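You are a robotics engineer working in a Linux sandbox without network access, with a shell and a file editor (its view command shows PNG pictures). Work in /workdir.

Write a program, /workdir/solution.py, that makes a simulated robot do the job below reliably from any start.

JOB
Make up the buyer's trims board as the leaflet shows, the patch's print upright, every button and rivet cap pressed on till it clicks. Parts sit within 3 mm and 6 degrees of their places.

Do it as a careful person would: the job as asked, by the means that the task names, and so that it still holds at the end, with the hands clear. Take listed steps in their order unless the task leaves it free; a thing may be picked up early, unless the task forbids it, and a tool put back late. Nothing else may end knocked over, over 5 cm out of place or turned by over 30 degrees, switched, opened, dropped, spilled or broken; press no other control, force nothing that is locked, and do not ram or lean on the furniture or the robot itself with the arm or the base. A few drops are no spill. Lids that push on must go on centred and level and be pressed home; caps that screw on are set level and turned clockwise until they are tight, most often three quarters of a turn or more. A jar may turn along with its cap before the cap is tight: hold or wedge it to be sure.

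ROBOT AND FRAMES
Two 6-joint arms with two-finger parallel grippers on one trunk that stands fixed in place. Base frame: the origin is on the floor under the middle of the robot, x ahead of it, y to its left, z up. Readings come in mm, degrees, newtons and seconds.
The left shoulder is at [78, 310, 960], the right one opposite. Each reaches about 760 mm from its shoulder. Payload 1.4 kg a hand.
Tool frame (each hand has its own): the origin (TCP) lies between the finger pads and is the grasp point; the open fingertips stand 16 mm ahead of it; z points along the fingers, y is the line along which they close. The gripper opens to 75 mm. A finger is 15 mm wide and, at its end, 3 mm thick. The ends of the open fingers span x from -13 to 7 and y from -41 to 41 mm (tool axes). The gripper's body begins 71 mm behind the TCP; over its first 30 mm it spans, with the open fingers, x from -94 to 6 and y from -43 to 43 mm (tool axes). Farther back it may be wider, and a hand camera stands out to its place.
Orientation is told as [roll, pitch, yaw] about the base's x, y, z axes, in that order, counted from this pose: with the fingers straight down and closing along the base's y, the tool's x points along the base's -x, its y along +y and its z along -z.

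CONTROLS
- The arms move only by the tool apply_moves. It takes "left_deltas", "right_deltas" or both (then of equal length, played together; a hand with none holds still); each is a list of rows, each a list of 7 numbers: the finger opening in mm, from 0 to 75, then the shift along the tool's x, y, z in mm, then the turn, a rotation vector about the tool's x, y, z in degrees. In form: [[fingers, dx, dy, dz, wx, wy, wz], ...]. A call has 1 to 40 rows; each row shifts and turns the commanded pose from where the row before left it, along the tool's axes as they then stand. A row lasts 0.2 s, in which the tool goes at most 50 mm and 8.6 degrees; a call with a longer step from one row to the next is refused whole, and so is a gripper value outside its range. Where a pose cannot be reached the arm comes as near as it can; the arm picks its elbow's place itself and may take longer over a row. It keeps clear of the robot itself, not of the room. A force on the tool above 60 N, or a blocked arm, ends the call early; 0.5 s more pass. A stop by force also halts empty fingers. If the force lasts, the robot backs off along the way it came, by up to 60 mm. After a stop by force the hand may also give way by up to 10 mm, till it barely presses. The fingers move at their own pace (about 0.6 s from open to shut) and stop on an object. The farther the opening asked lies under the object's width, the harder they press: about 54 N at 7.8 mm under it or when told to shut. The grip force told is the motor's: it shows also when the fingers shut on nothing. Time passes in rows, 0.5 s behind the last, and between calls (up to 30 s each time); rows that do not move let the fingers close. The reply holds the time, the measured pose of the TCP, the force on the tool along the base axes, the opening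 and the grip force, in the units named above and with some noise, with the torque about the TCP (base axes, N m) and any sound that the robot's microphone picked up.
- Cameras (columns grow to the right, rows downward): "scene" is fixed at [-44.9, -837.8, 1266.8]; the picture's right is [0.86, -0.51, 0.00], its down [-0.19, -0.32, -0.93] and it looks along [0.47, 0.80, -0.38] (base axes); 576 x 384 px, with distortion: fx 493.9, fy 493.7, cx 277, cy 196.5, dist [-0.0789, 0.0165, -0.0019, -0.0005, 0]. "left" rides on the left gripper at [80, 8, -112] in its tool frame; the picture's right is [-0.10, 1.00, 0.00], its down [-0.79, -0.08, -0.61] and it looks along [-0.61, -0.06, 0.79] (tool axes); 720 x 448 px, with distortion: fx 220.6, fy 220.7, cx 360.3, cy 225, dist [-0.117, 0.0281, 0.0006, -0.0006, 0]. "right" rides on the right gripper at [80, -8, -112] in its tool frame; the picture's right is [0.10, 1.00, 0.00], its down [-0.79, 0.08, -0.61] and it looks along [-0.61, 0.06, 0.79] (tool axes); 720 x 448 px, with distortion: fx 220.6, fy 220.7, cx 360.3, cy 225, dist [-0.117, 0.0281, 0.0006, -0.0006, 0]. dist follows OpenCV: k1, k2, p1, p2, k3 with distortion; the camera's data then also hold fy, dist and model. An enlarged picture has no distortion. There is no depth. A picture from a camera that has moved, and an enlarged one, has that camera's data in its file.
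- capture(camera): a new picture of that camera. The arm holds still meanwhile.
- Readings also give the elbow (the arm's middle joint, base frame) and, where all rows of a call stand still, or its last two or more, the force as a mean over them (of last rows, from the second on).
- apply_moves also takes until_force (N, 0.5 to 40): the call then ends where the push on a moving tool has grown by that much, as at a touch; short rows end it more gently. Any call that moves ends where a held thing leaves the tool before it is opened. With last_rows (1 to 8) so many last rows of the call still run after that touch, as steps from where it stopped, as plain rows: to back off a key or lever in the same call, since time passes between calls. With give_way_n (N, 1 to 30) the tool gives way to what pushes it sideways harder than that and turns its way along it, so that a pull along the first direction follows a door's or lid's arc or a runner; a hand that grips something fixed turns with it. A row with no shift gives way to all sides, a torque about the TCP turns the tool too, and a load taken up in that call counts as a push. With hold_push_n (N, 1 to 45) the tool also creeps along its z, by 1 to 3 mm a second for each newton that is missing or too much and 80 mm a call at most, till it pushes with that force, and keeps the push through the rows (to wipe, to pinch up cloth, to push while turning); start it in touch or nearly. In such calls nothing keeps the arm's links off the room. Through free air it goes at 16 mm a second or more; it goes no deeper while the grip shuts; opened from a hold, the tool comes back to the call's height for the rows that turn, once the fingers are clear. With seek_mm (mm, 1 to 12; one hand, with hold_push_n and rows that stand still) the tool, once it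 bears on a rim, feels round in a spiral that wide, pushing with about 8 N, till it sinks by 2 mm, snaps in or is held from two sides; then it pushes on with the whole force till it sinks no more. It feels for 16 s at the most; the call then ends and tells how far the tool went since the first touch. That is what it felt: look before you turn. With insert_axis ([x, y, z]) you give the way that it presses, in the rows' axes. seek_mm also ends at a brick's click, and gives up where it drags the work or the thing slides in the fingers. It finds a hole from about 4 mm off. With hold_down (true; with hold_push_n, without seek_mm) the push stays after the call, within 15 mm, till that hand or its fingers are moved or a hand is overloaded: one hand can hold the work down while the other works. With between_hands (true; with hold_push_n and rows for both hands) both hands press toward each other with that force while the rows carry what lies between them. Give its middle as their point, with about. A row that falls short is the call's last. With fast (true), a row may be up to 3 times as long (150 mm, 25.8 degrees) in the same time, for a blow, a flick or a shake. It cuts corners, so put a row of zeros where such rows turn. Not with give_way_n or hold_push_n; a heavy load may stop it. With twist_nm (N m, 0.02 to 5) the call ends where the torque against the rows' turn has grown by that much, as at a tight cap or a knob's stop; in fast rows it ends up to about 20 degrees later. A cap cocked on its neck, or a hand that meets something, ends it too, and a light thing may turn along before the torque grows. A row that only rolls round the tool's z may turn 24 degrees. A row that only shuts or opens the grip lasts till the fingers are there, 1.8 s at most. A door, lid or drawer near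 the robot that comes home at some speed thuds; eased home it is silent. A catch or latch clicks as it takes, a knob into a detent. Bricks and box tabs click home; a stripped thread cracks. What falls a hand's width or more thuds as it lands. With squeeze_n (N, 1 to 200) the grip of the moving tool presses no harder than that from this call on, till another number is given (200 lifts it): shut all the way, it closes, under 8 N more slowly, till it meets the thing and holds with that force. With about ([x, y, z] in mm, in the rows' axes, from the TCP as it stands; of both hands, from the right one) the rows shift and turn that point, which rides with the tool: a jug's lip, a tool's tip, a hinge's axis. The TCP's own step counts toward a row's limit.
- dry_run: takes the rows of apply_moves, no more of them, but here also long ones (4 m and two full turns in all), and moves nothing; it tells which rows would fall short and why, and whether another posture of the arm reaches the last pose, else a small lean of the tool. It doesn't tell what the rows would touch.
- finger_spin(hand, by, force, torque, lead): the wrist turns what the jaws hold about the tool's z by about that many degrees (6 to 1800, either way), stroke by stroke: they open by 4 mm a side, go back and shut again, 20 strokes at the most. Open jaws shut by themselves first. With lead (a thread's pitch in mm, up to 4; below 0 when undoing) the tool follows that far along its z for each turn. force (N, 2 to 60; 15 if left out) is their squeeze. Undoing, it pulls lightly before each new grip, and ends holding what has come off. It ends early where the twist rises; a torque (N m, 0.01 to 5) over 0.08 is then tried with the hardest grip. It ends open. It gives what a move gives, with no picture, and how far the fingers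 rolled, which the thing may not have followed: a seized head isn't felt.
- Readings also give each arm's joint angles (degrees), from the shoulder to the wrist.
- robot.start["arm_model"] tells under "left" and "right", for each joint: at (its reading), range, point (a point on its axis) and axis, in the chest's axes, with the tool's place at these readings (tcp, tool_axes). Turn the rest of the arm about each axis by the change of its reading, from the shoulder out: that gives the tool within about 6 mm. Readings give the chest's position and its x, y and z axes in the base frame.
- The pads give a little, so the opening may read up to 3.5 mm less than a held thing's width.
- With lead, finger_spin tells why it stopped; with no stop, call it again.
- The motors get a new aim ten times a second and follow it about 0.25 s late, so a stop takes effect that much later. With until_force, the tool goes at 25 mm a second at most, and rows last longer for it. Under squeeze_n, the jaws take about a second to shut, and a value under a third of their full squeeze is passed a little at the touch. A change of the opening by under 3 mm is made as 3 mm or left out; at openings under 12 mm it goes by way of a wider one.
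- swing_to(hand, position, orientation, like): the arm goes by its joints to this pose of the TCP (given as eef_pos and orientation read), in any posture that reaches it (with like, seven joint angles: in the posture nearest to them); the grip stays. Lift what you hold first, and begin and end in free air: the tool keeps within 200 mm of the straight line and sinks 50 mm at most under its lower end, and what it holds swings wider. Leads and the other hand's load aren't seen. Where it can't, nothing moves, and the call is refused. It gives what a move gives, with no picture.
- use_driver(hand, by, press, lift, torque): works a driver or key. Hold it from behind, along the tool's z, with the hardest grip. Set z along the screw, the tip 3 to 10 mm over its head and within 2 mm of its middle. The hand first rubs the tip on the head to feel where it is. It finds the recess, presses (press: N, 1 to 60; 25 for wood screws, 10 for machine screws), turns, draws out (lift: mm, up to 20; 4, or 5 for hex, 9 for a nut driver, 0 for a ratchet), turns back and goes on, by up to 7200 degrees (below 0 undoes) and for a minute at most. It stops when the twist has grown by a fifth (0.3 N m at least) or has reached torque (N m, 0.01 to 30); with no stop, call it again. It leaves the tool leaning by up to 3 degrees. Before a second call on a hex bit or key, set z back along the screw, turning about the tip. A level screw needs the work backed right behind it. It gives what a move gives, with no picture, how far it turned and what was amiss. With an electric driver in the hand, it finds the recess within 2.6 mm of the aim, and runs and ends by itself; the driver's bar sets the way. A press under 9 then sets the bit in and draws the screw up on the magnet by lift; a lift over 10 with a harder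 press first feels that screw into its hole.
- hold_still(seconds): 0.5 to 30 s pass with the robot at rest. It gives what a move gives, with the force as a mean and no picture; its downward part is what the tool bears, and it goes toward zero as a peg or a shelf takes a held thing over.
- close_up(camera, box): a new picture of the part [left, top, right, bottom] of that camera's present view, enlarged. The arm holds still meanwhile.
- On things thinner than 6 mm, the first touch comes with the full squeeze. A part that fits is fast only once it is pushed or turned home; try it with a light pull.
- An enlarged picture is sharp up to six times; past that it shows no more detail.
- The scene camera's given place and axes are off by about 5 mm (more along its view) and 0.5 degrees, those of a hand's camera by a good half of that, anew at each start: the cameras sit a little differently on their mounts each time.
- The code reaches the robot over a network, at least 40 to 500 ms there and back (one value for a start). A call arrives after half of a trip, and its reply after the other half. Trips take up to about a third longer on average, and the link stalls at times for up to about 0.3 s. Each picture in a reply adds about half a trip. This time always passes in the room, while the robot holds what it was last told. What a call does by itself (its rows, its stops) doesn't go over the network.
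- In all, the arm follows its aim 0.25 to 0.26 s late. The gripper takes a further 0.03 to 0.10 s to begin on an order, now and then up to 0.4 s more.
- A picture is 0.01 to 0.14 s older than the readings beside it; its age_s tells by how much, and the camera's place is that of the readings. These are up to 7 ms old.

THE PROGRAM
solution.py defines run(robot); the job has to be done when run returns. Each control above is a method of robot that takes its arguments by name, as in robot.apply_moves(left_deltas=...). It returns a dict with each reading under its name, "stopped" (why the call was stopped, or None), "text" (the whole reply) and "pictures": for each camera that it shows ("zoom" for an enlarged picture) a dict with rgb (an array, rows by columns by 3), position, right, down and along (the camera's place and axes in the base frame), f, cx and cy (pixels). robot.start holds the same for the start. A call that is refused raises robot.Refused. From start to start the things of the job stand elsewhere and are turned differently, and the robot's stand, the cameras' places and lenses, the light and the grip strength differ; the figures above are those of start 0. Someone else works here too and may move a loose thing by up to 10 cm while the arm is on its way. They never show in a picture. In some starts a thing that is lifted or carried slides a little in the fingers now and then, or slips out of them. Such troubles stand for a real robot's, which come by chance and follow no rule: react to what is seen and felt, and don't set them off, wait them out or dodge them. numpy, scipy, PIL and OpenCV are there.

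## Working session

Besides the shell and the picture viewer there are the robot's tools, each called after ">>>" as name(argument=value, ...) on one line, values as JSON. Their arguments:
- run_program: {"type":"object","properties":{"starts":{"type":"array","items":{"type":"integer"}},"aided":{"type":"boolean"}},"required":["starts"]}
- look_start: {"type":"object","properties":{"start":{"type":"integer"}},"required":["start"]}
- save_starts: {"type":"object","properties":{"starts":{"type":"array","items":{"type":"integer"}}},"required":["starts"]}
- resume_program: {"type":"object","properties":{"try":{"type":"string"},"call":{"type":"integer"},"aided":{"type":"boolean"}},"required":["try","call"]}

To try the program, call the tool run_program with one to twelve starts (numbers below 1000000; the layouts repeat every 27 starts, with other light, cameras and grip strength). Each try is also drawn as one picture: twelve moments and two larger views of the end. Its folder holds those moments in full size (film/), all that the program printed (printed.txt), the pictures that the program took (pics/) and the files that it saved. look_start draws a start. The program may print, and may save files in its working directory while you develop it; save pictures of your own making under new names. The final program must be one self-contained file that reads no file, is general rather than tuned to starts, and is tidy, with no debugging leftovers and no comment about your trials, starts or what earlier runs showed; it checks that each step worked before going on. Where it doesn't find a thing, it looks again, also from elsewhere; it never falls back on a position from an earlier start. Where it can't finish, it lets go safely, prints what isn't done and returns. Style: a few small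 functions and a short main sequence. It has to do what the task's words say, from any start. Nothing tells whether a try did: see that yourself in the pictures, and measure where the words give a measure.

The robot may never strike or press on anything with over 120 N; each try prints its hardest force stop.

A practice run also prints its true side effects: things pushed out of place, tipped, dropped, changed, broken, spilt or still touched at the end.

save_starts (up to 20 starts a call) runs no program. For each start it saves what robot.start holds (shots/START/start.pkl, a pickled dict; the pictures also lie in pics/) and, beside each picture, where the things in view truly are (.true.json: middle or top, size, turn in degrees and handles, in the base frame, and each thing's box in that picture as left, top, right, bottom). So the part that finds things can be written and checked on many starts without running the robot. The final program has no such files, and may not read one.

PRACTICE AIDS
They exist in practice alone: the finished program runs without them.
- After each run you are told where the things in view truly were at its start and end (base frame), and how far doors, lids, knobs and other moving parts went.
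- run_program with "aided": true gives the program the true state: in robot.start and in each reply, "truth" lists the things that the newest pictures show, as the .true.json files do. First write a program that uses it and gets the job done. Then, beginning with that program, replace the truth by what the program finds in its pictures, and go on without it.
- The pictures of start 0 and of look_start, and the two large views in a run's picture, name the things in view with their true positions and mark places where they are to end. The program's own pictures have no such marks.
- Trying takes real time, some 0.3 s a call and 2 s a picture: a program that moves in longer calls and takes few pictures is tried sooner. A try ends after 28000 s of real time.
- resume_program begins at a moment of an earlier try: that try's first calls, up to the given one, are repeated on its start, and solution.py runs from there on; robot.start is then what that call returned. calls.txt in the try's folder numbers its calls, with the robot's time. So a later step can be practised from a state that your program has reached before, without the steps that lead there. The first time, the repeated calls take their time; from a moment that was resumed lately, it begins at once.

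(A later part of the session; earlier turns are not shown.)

View /tmp/a.png

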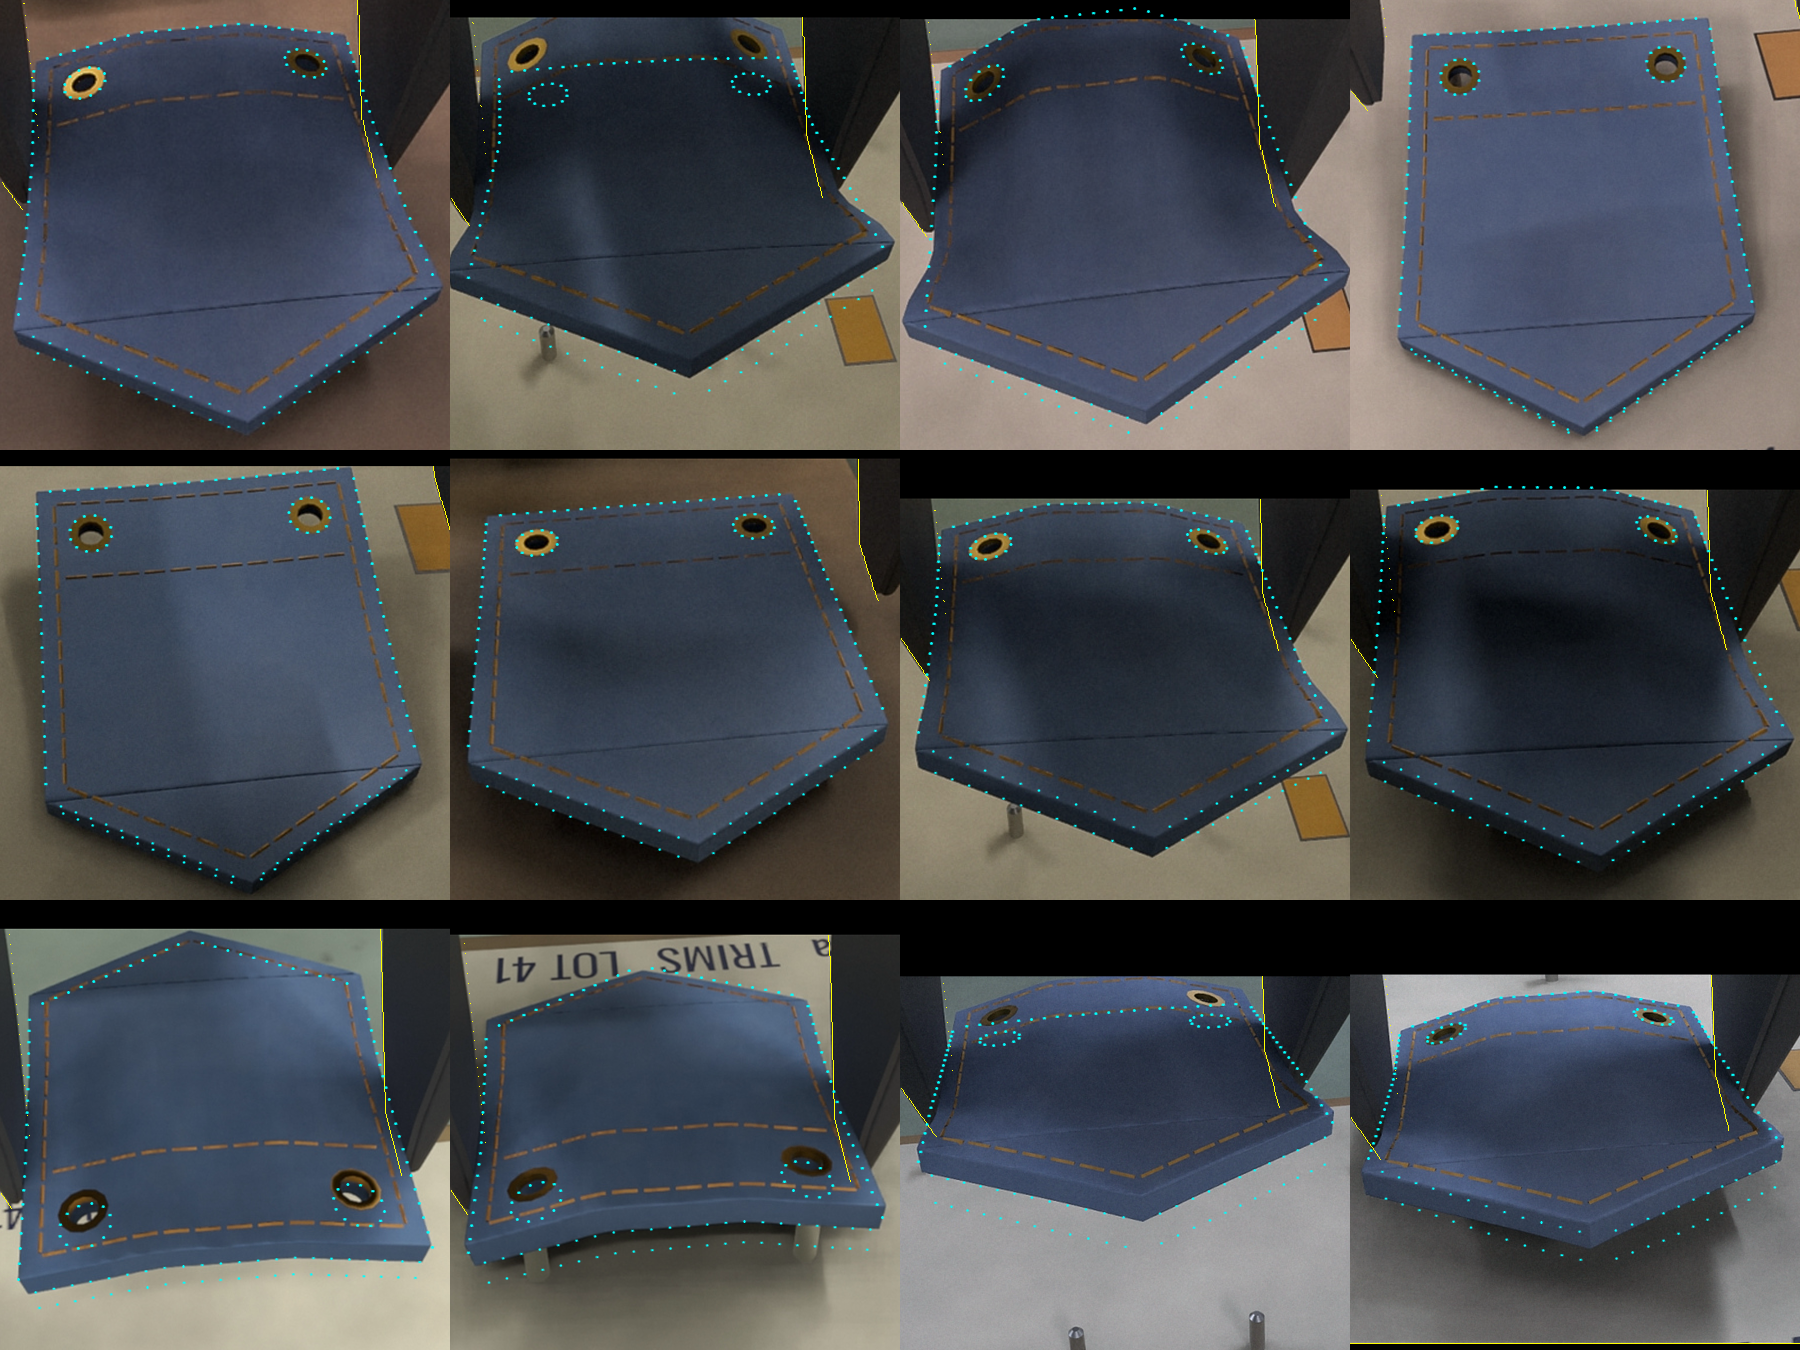

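```bash
cd /workdir && ls && wc -l src/*.py
```

```text
b.py
dbg.py
dev.py
ed.py
kin.py
lg.sh
lib0.py
log.txt
main0.py
main1.py
main2.py
mainP.py
mainS.py
mk.sh
mont.py
pics
plan0.py
plan1.py
r2.py
reach.py
runs
shots
sm.py
solution.py
src
start0
t1.py
t2.py
t3.py
t4.py
t5.py
t6.py
t7.py
t8.py
t9.py
tab.py
trk.py
v.py
w.py
z.py
   88 src/a_geom.py
  132 src/b_shapes.py
  205 src/c_vision.py
  188 src/d_arm.py
  169 src/e_handle.py
  369 src/f_job.py
 1151 total
```

```bash
cd /workdir && cat src/a_geom.py src/b_shapes.py
```

```text
"""Makes up the trims board: samples over the pins, then buttons, spools and rivet caps.

The arms read their poses only roughly, so every fine move is measured in the hand's own
camera: outlines of known shape are fitted to the picture, both of what the hand holds and
of where it is to go. Poses are 4 x 4 matrices; lengths are in mm and angles in degrees.
"""
import copy
import functools
import itertools

import cv2
import numpy as np
from scipy.spatial.transform import Rotation

UP = np.array([0.0, 0.0, 1.0])


class Trouble(Exception):
    """A step did not work."""


# ---------------------------------------------------------------- geometry

def turn(vector):
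    return Rotation.from_rotvec(np.radians(vector)).as_matrix()


def turn_of(matrix):
    return np.degrees(Rotation.from_matrix(matrix[:3, :3]).as_rotvec())


def pose(place=(0, 0, 0), yaw=0.0, axes=None):
    result = np.eye(4)
    result[:3, :3] = turn(UP * yaw) if axes is None else axes
    result[:3, 3] = place
    return result


def inverse(frame):
    return np.linalg.inv(frame)


def carry(frame, points):
    return np.asarray(points, float) @ frame[:3, :3].T + frame[:3, 3]


def shifted(frame, by):
    return pose(by) @ frame


def part_of(step, share):
    return pose(step[:3, 3] * share, axes=turn(turn_of(step) * share))


def yaw_of(frame):
    return np.degrees(np.arctan2(-frame[0, 1], frame[1, 1]))


def slope_of(frame):
    return np.degrees(np.arccos(np.clip(frame[2, 2], -1, 1)))


def levelled(frame):
    return pose(frame[:3, 3], yaw_of(frame))


def length(vector):
    return np.linalg.norm(vector, axis=-1)


def unit(vector):
    return vector / np.maximum(length(vector), 1e-9)[..., None]


def rectangle(width, height, x=0.0, y=0.0):
    return np.array([(-1, -1), (1, -1), (1, 1), (-1, 1)]) * (width / 2, height / 2) + (x, y)


def circle(radius, count, x=0.0, y=0.0):
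    angles = np.linspace(0, 2 * np.pi, count, endpoint=False)
    return np.c_[np.cos(angles), np.sin(angles)] * radius + (x, y)


def at_height(points, z):
    points = np.asarray(points, float)
    return np.concatenate([points, np.full(points.shape[:-1] + (1,), float(z))], -1)


# ---------------------------------------------------------------- what the things look like

def tone(rgb):
    """Brightness and two hue coordinates, which shade and shadow change little."""
    rgb = np.asarray(rgb, np.float32) + 10
    total = rgb.sum(-1)
    red, green, blue = np.moveaxis(rgb, -1, 0)
    return np.stack([np.log(total), (red - green) / total, (green - blue) / total], -1)


def likeness(tones, reference, spread):
    return 1 / (1 + (((tones - reference) / spread) ** 2).sum(-1) ** 2)


class Shape:
    """An outline of one main colour; the origin lies in its bottom face."""

    def __init__(self, name, outline, height, colour, spread):
        self.name, self.outline, self.height = name, np.asarray(outline, float), height
        self.tone, self.spread = tone(colour), np.array(spread, np.float32)
        self.radius = length(self.outline).max()
        self.width = np.ptp(self.outline, axis=0).min()
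        self.shut_to, self.tilt_slack = 0.0, 5.0

    def bends(self, points):
        return np.zeros(points.shape + (0,))


class Slab(Shape):
    """A flat thing. Insets are outlines of other colours on its top; marks tell its ends apart."""
    round, squeeze, grip_point = False, 25, UP * 2

    def __init__(self, name, outline, height, colour, spread, insets=(), marks=()):
        super().__init__(name, outline, height, colour, spread)
        self.marks, self.level = np.array(marks, float), height
        self.cloud = np.vstack([at_height(outline, 0), at_height(outline, height)])
        edges = []
        for polygon in [self.outline] + [inset[::-1] for inset in insets]:
            outer = polygon is self.outline
            for a, b in zip(polygon, np.roll(polygon, -1, 0)):
                count = max(1, int(length(b - a) / (2.5 if outer else 1.5)))
                edges += [(*(a + (b - a) * k / (count + 1)), *unit(b - a), outer) for k in range(1, count + 1)]
        edges = np.array(edges)
        self.points = at_height(edges[:, :2], height)
        self.tangents = at_height(edges[:, 2:4], 0)
        self.outer = edges[:, 4] > 0

    def contour(self, eye):
        """The edges seen from eye: points, the feet of side faces under them, and tangents."""
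        side_seen = ((eye - self.points) * np.cross(self.tangents, UP)).sum(1) > 0
        return self.points, self.points - np.outer(side_seen & self.outer, UP * self.height), self.tangents


class Turned(Shape):
    """A round thing, given from the top down by convex profiles of (radius, height) pairs."""
    round, squeeze, holes, grip_yaws = True, 45, np.zeros((1, 3)), (0,)

    def __init__(self, name, profiles, grip_height, colour, spread):
        radius, height = np.max(profiles[0], axis=0)
        super().__init__(name, circle(radius, 24), height, colour, spread)
        self.bodies = [np.vstack([at_height(circle(r, 90), z) for r, z in profile]) for profile in profiles]
        self.cloud, self.level, self.grip_point = self.bodies[0], profiles[0][1][1], UP * grip_height
        self.tilt_slack = 5.0 if len(profiles) > 1 else 0.01

    def contour(self, eye):
        def flattened(points):
            return np.float32((points - eye) @ np.c_[across, np.cross(across, sight)] / ((points - eye) @ sight)[:, None])

        sight = unit(UP * self.level - eye)
        across = unit(np.cross(sight, [0.01, 0.02, 1]))
        nearer, edges = [], []
        for body in self.bodies:
            hull = body[cv2.convexHull(flattened(body), returnPoints=False).ravel()]
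            hull = np.vstack([hull, hull[:1]])
            way = np.r_[0, np.cumsum(length(np.diff(flattened(hull), axis=0)))]
            stops = np.linspace(0, way[-1], 72, endpoint=False)
            rim = np.stack([np.interp(stops, way, column) for column in hull.T], 1)
            seen = [all(cv2.pointPolygonTest(other, point.tolist(), False) < 0 for other in nearer) for point in flattened(rim)]
            edges.append(np.c_[rim, unit(np.roll(rim, -1, 0) - np.roll(rim, 1, 0))][seen])
            nearer.append(flattened(hull))
        edges = np.vstack(edges)
        return edges[:, :3], edges[:, :3], edges[:, 3:]


class Handle:
    """Something firm on a stand, by which the fingers can slide it."""
    round, squeeze, shut_to = False, 40, 0.0

    def __init__(self, grip_point, width, grip_yaws):
        self.grip_point, self.width, self.grip_yaws = np.array(grip_point, float), width, grip_yaws
        self.height = grip_point[2] + 4


def sample(name, outline, colour, spread, holes, marks=()):
    shape = Slab(name, outline, 4, colour, spread, [circle(3.72, 12, x, y) for x, y in holes], marks)
    shape.holes = at_height(holes, 0)
    shape.grip_yaws = (90, -90) if np.ptp(shape.outline[:, 0]) == shape.width else (0, 180)
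    return shape


def pinch_bends(points):
    """How points of the limp pocket move as it arches, narrows and droops between the fingers."""
    x, y, _ = points.T
    arch, fading = np.interp(abs(x), (9, 28), (1, 0)), np.interp(y, (-27, 8), (0, 1))
    rises = [4 * arch * fading, 1.5 * arch * (1 - fading), 2 * (y + 10).clip(None, 0) / 30, x * (1 - fading) / 28]
    draws = [x * fading / 50, x * np.interp(y, (-27, 4, 27), (0, 1, 0)) / 40]
    return np.dstack([np.outer(rise, UP) for rise in rises] + [np.outer(draw, (1, 0, 0)) for draw in draws])


SWATCHES = [(-64, 60), (-64, 24), (-64, -12), (-64, -48), (70, -6), (70, -54)]
BOARD = Slab("trims board", rectangle(242, 176), 0, (175, 167, 142), (0.45, 0.035, 0.05),
             [rectangle(11.23, 17.23, x, y) for x, y in SWATCHES], SWATCHES)
REST = Slab("sample rest", rectangle(225, 190), 9, (130, 105, 75), (1.0, 0.045, 0.07))
TRAY = Slab("rivet board", rectangle(200, 180), 9, (130, 105, 75), (1.0, 0.045, 0.07))
FLY = sample("fly", rectangle(40, 150), (60, 76, 104), (0.8, 0.06, 0.08), [(0, 54), (0, 18), (0, -18), (0, -54)])
ZIP = sample("zip", rectangle(28, 150), (28, 30, 42), (0.6, 0.06, 0.09), [(0, 67), (0, -67)],
             [(x, y) for x in (-4.5, 4.5) for y in (46, 50, 54)])
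PATCH = sample("patch", rectangle(75, 50), (145, 98, 58), (0.9, 0.05, 0.06), [(-28.5, 0), (28.5, 0)],
               [(side * x, y) for side in (-1, 1) for x in range(11, 18) for y in (2.5, 3.5, 4.5)])
POCKET = sample("pocket", [(0, -42), (28, -27), (28, 27), (-28, 27), (-28, -27)], (98, 120, 150),
                (0.7, 0.05, 0.07), [(-19, 18), (19, 18)])
POCKET.grip_point, POCKET.shut_to, POCKET.bends = np.array([0, 6, 2.0]), 55.0, pinch_bends
PIN, CAPPED_PIN = (Handle((3, -6, height), 12, range(0, 360, 15)) for height in (5.5, 9.3))
BLOCK = Handle((62.5, -39, 15), 31, (90, -90))
BUTTON_PROFILE = [[(9.5, 6.6), (9.5, 10.1), (8.7, 10.9), (5, 0)]]
GOLD = Turned("gold button", BUTTON_PROFILE, 8.3, (170, 140, 35), (0.9, 0.08, 0.12))
SILVER = Turned("silver button", BUTTON_PROFILE, 8.3, (155, 160, 160), (0.9, 0.04, 0.05))
BLACK = Turned("black button", BUTTON_PROFILE, 8.3, (45, 47, 50), (0.9, 0.05, 0.06))
RED = Turned("red button", BUTTON_PROFILE, 8.3, (165, 45, 40), (0.9, 0.2, 0.08))
CAP = Turned("rivet cap", [[(6, 0), (6, 5.7), (5.3, 6.5), (4, 7), (2.4, 8.2)]], 5.3, (165, 90, 45), (1.1, 0.12, 0.08))
SPOOL = Turned("spool", [[(13.5, 32.9), (13.5, 36)], [(12.5, 3), (12.5, 33)], [(13.5, 0), (13.5, 3)]], 28,
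               (215, 220, 215), (0.6, 0.035, 0.04))
```

```bash
cd /workdir && cat src/c_vision.py
```

```text
# ---------------------------------------------------------------- seeing

class View:
    """An enlarged picture and the pose of the camera that took it."""

    def __init__(self, picture, camera):
        self.rgb = cv2.GaussianBlur(np.float32(picture["rgb"]), (0, 0), 0.7)
        self.focal, self.middle = picture["f"], np.array([picture["cx"], picture["cy"]])
        self.camera = camera
        self.free = np.ones(self.rgb.shape[:2], np.float32)

    def project(self, points):
        local = carry(inverse(self.camera), points)
        return self.focal * local[..., :2] / np.maximum(local[..., 2:], 1) + self.middle

    def colours(self, pixels):
        return cv2.remap(self.rgb, np.float32(pixels), None, cv2.INTER_LINEAR, borderMode=cv2.BORDER_REPLICATE)

    def shows(self, pixels):
        return cv2.remap(self.free, np.float32(pixels), None, cv2.INTER_NEAREST) > 0

    def without(self, hulls):
        """The same view, leaving out what lies behind the hull of each set of points."""
        result = copy.copy(self)
        result.free = self.free.copy()
        for points in hulls:
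            cv2.fillConvexPoly(result.free, cv2.convexHull(np.int32(self.project(points).clip(-9000, 9000))), 0)
        return result


def edge_field(tones, shown, blur):
    """Strength and direction of the edges in a top view, as two channels of doubled angle."""
    scaled = cv2.GaussianBlur(tones / np.float32([0.25, 0.04, 0.05]), (0, 0), 0.6)
    dy, dx = np.gradient(scaled, axis=(0, 1))
    xx, yy, xy = (dx * dx).sum(-1), (dy * dy).sum(-1), (dx * dy).sum(-1)
    weight = cv2.erode(np.float32(shown), np.ones((3, 3))) / (xx + yy + 0.12)
    return [cv2.GaussianBlur(part * weight, (0, 0), blur) * blur for part in (xx - yy, 2 * xy)]


def search(view, shape, guess, reach, twist, count=1):
    """Level poses near the guess where edges and colour suit the shape, the best first."""
    cell = np.clip(shape.width / 16, 0.8, 4)
    band = min(shape.width / 4, 14) / cell
    eye = view.camera[:3, 3] - guess[:3, 3]
    slant = np.outer(shape.level - shape.cloud[:, 2], eye[:2] / max(eye[2] - shape.level, 40))
    half = int((shape.radius + length(slant).max()) / cell + band + 2)
    steps = np.arange(-int(reach / cell) - half, int(reach / cell) + half + 1) * cell
    grid = np.stack(np.meshgrid(steps, steps), -1)
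    pixels = view.project(at_height(grid, shape.level) + guess[:3, 3])
    tones, shown = tone(view.colours(pixels)), view.shows(pixels)
    like = np.float32(np.where(shown, likeness(tones, shape.tone, shape.spread * 1.6), 0.5))
    field = edge_field(tones, shown, band / 3)
    stride = np.degrees(band * cell / shape.radius) * 0.7
    turns = 0 if shape.round else int(twist / stride)
    best, best_yaw = np.zeros(like.shape), np.zeros(like.shape)
    for yaw in yaw_of(guess) + np.arange(-turns, turns + 1) * stride:
        inside = np.zeros((2 * half + 1,) * 2, np.uint8)
        corners = ((shape.cloud @ turn(UP * yaw).T)[:, :2] + slant) / cell + half
        cv2.fillConvexPoly(inside, cv2.convexHull(np.int32(corners * 16)), 1, shift=4)
        inner, outer = ((side > 0) & (cv2.distanceTransform(side, cv2.DIST_L2, 3) <= band)
                        for side in (inside, 1 - inside))
        within, around = (cv2.filter2D(like, -1, np.float32(side / side.sum())) for side in (inner, outer))
        dy, dx = np.gradient(cv2.GaussianBlur(np.float32(inside), (0, 0), 0.8))
        edges = sum(cv2.filter2D(part, -1, kernel / (dx * dx + dy * dy).sum())
                    for part, kernel in zip(field, (dx * dx - dy * dy, 2 * dx * dy)))
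        score = within * (edges + within - around)
        best_yaw[score > best] = yaw
        best = np.maximum(best, score)
    best[length(grid) > reach] = 0
    found = []
    while len(found) < count and best.max() > 0.1:
        peak = np.unravel_index(best.argmax(), best.shape)
        found.append(pose(guess[:3, 3] + at_height(grid[peak], 0), best_yaw[peak]))
        best[length(grid - grid[peak]) < shape.width * 0.8] = 0
    return found


def steepness(lines, step):
    return length(np.gradient(lines, axis=1)) / min(step, 1.5)


def slab_edges(shape, upper, lower, seen, step, band):
    """Scores the places along the lines where the slab's own colour ends, and their sharpness."""
    own = np.median(tone(upper[seen, :band]), axis=(0, 1)) if seen.any() else shape.tone
    before = np.float32([[1] * band + [0] * (band + 1)]) / band
    within = cv2.filter2D(likeness(tone(upper), own, shape.spread), -1, before)
    beyond = cv2.filter2D(likeness(tone(lower), own, shape.spread), -1, before[:, ::-1])
    sharp = sum(np.log1p((steepness(lines, step) / (2 + 0.04 * lines.mean(-1))) ** 2) for lines in (upper, lower))
    return (within - beyond) / 2 + np.tanh(sharp / 4) * (within - beyond / 2), sharp


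def glossy_edges(lines, step):
    """Scores crisp steps whatever their colours, and passes over the soft rims of highlights."""
    sharp = steepness(lines, step)
    crisp = sharp / (0.7 + cv2.GaussianBlur(sharp, (0, 1), 5 / step))
    return np.tanh((crisp - 0.8).clip(0)), sharp


def common_shift(score, normals, offsets, span):
    """The one shift of the whole contour that scores best, as its part along each normal."""
    steps = offsets[abs(offsets) <= span]
    shifts = np.stack(np.meshgrid(steps, steps), -1).reshape(-1, 2)
    parts = shifts[length(shifts) <= span] @ normals.T
    columns = np.int32((parts - offsets[0]) / (offsets[1] - offsets[0]) + 0.5)
    return parts[score[np.arange(len(score)), columns].sum(1).argmax()]


def find_edges(view, shape, frame, bend, reach):
    """For each contour point in sight: the point, the edge nearest to it, its normal, and if one is there."""
    points, feet, tangents = shape.contour(carry(inverse(frame), view.camera[:3, 3]))
    points, feet = (edge + shape.bends(points) @ bend for edge in (points, feet))
    pixels = view.project(carry(frame, points))
    along = unit(view.project(carry(frame, points + 0.1 * tangents)) - pixels)
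    normals = np.c_[-along[:, 1], along[:, 0]]
    side = ((view.project(carry(frame, feet)) - pixels) * normals).sum(1)
    scale = view.focal / length(frame[:3, 3] - view.camera[:3, 3])
    span = max(reach * scale, 2.0)
    step = max(0.5, span / (40 if shape.round else 16))
    band = int(max(0.6 * span, 1.1 * scale, 2.0) / step)
    half = int(span / step) + band
    offsets = np.arange(-half, half + 1) * step
    upper = pixels[:, None] + offsets[:, None] * normals[:, None]
    lower = upper + (side[:, None] * normals)[:, None]
    shown = view.shows(upper) & view.shows(lower)
    seen = shown[:, abs(offsets) <= max(2.0, step)].all(1)
    if shape.round:
        score, sharp = glossy_edges(view.colours(lower), step)
        remoteness = (offsets - common_shift(score * shown, normals, offsets, span)[:, None]) / 2.5
    else:
        score, sharp = slab_edges(shape, view.colours(upper), view.colours(lower), seen, step, band)
        remoteness = offsets / span
    rows = np.arange(len(points))
    rough = ((score + 0.02) * np.exp(-0.5 * remoteness ** 2) * (abs(offsets) <= span)).argmax(1)
    peak = (sharp * (abs(offsets - offsets[rough, None]) <= 1.5)).argmax(1).clip(2, len(offsets) - 3)
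    around = peak[:, None] + np.arange(-2, 3)
    weights = sharp[rows[:, None], around]
    weights = weights - 0.9 * weights.min(1, keepdims=True) + 1e-6
    offset = (offsets[around] * weights).sum(1) / weights.sum(1)
    there = (score[rows, rough] > 0.2) & shown[rows, peak]
    return points[seen], (pixels + offset[:, None] * normals)[seen], normals[seen], there[seen]


def fit(view, shape, frame, reach, slack):
    """Fits the contour to the view. Slack tells how far, in mm and degrees, the pose may be off.

    Returns the pose and the share of the contour in sight that lies on an edge.
    """
    first, count, bend = frame, 30, np.zeros(shape.bends(shape.cloud).shape[2])
    firmness = 1 / np.r_[slack[:3], np.radians(slack[3:]), bend + 1] ** 2
    for span in np.geomspace(reach, 0.7, 3 + int(2 * np.log2(reach))):
        contour, pixels, normals, there = find_edges(view, shape, frame, bend, span)
        count, bends = max(count, 0.7 * len(contour)), shape.bends(contour)
        for tolerance in span * np.array([1, 0.6, 0.35, 0.25]):
            points = carry(frame, contour)
            expected = view.project(points)
            slope = np.stack([((view.project(points + 0.01 * axis) - expected) * normals).sum(1) * 100
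                              for axis in np.eye(3)], 1)
            miss = ((pixels - expected) * normals).sum(1)
            weight = there / (1 + (miss / np.maximum(tolerance * length(slope), 0.7)) ** 2) ** 2
            slope = np.c_[slope, np.cross(points - frame[:3, 3], slope), np.einsum("ni,nik->nk", slope @ frame[:3, :3], bends)]
            moved = np.r_[frame[:3, 3] - first[:3, 3], np.radians(turn_of(frame @ inverse(first))), bend]
            pull = firmness * max(len(weight) / 30, 1)
            change = np.linalg.solve(slope.T @ (slope * weight[:, None]) + np.diag(pull), slope.T @ (weight * miss) - pull * moved)
            frame = pose(frame[:3, 3] + change[:3], axes=turn(np.degrees(change[3:6])) @ frame[:3, :3])
            contour, bend = contour + bends @ change[6:], bend + change[6:]
    return frame, (weight > 0.15).sum() / max(len(weight), count)


def best_fit(view, shape, frame, reach, slack, covers=()):
    """Fits again and more widely till nearly all of the contour lies on edges. Covers ride on the shape."""
    best = frame, -1
    for span in np.minimum(reach * np.array([1, 1.7, 3, 1]), 14):
        start = frame if shape.round and span > reach else best[0]
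        trial = fit(view.without(carry(start, points) for points in covers), shape, start, span, slack)
        if trial[1] > best[1] + 0.02:
            best = trial
        if best[1] > 0.87:
            break
    return best


def right_way_round(view, shape, frame):
    """The pose, or the pose turned by half, whichever puts the shape's marks on other colours."""
    if shape.round or not len(shape.marks):
        return frame
    plain = np.median(view.colours(view.project(carry(frame, shape.points * (0.8, 0.8, 1)))[None]), axis=1)
    pixels = view.project(carry(frame, at_height([shape.marks, -shape.marks], shape.height)))
    shown = view.shows(pixels)
    unlike = (length(view.colours(pixels) - plain) * shown).sum(1) / np.maximum(shown.sum(1), 1)
    return frame if unlike[0] >= unlike[1] else frame @ pose(yaw=180)


def fingertip(view, tip, inside):
    """The direction in which the camera sees the end of the finger that covers the point inside."""
    (u, v), ahead = np.int32(view.project(inside)), view.project(tip + (1, 0, 0)) - view.project(tip)
    dark = length(view.rgb - np.median(view.rgb[v - 5:v + 6, u - 5:u + 6], axis=(0, 1))) < 30
    labels = cv2.connectedComponents(cv2.morphologyEx(np.uint8(dark), cv2.MORPH_OPEN, np.ones((7, 7))))[1]
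    pixels = np.argwhere(labels == labels[v, u])[:, ::-1]
    reach = pixels @ unit(ahead)
    end = pixels[reach > reach.max() - 8].mean(0)
    return view.camera[:3, :3] @ unit(np.r_[end - view.middle, view.focal])
```

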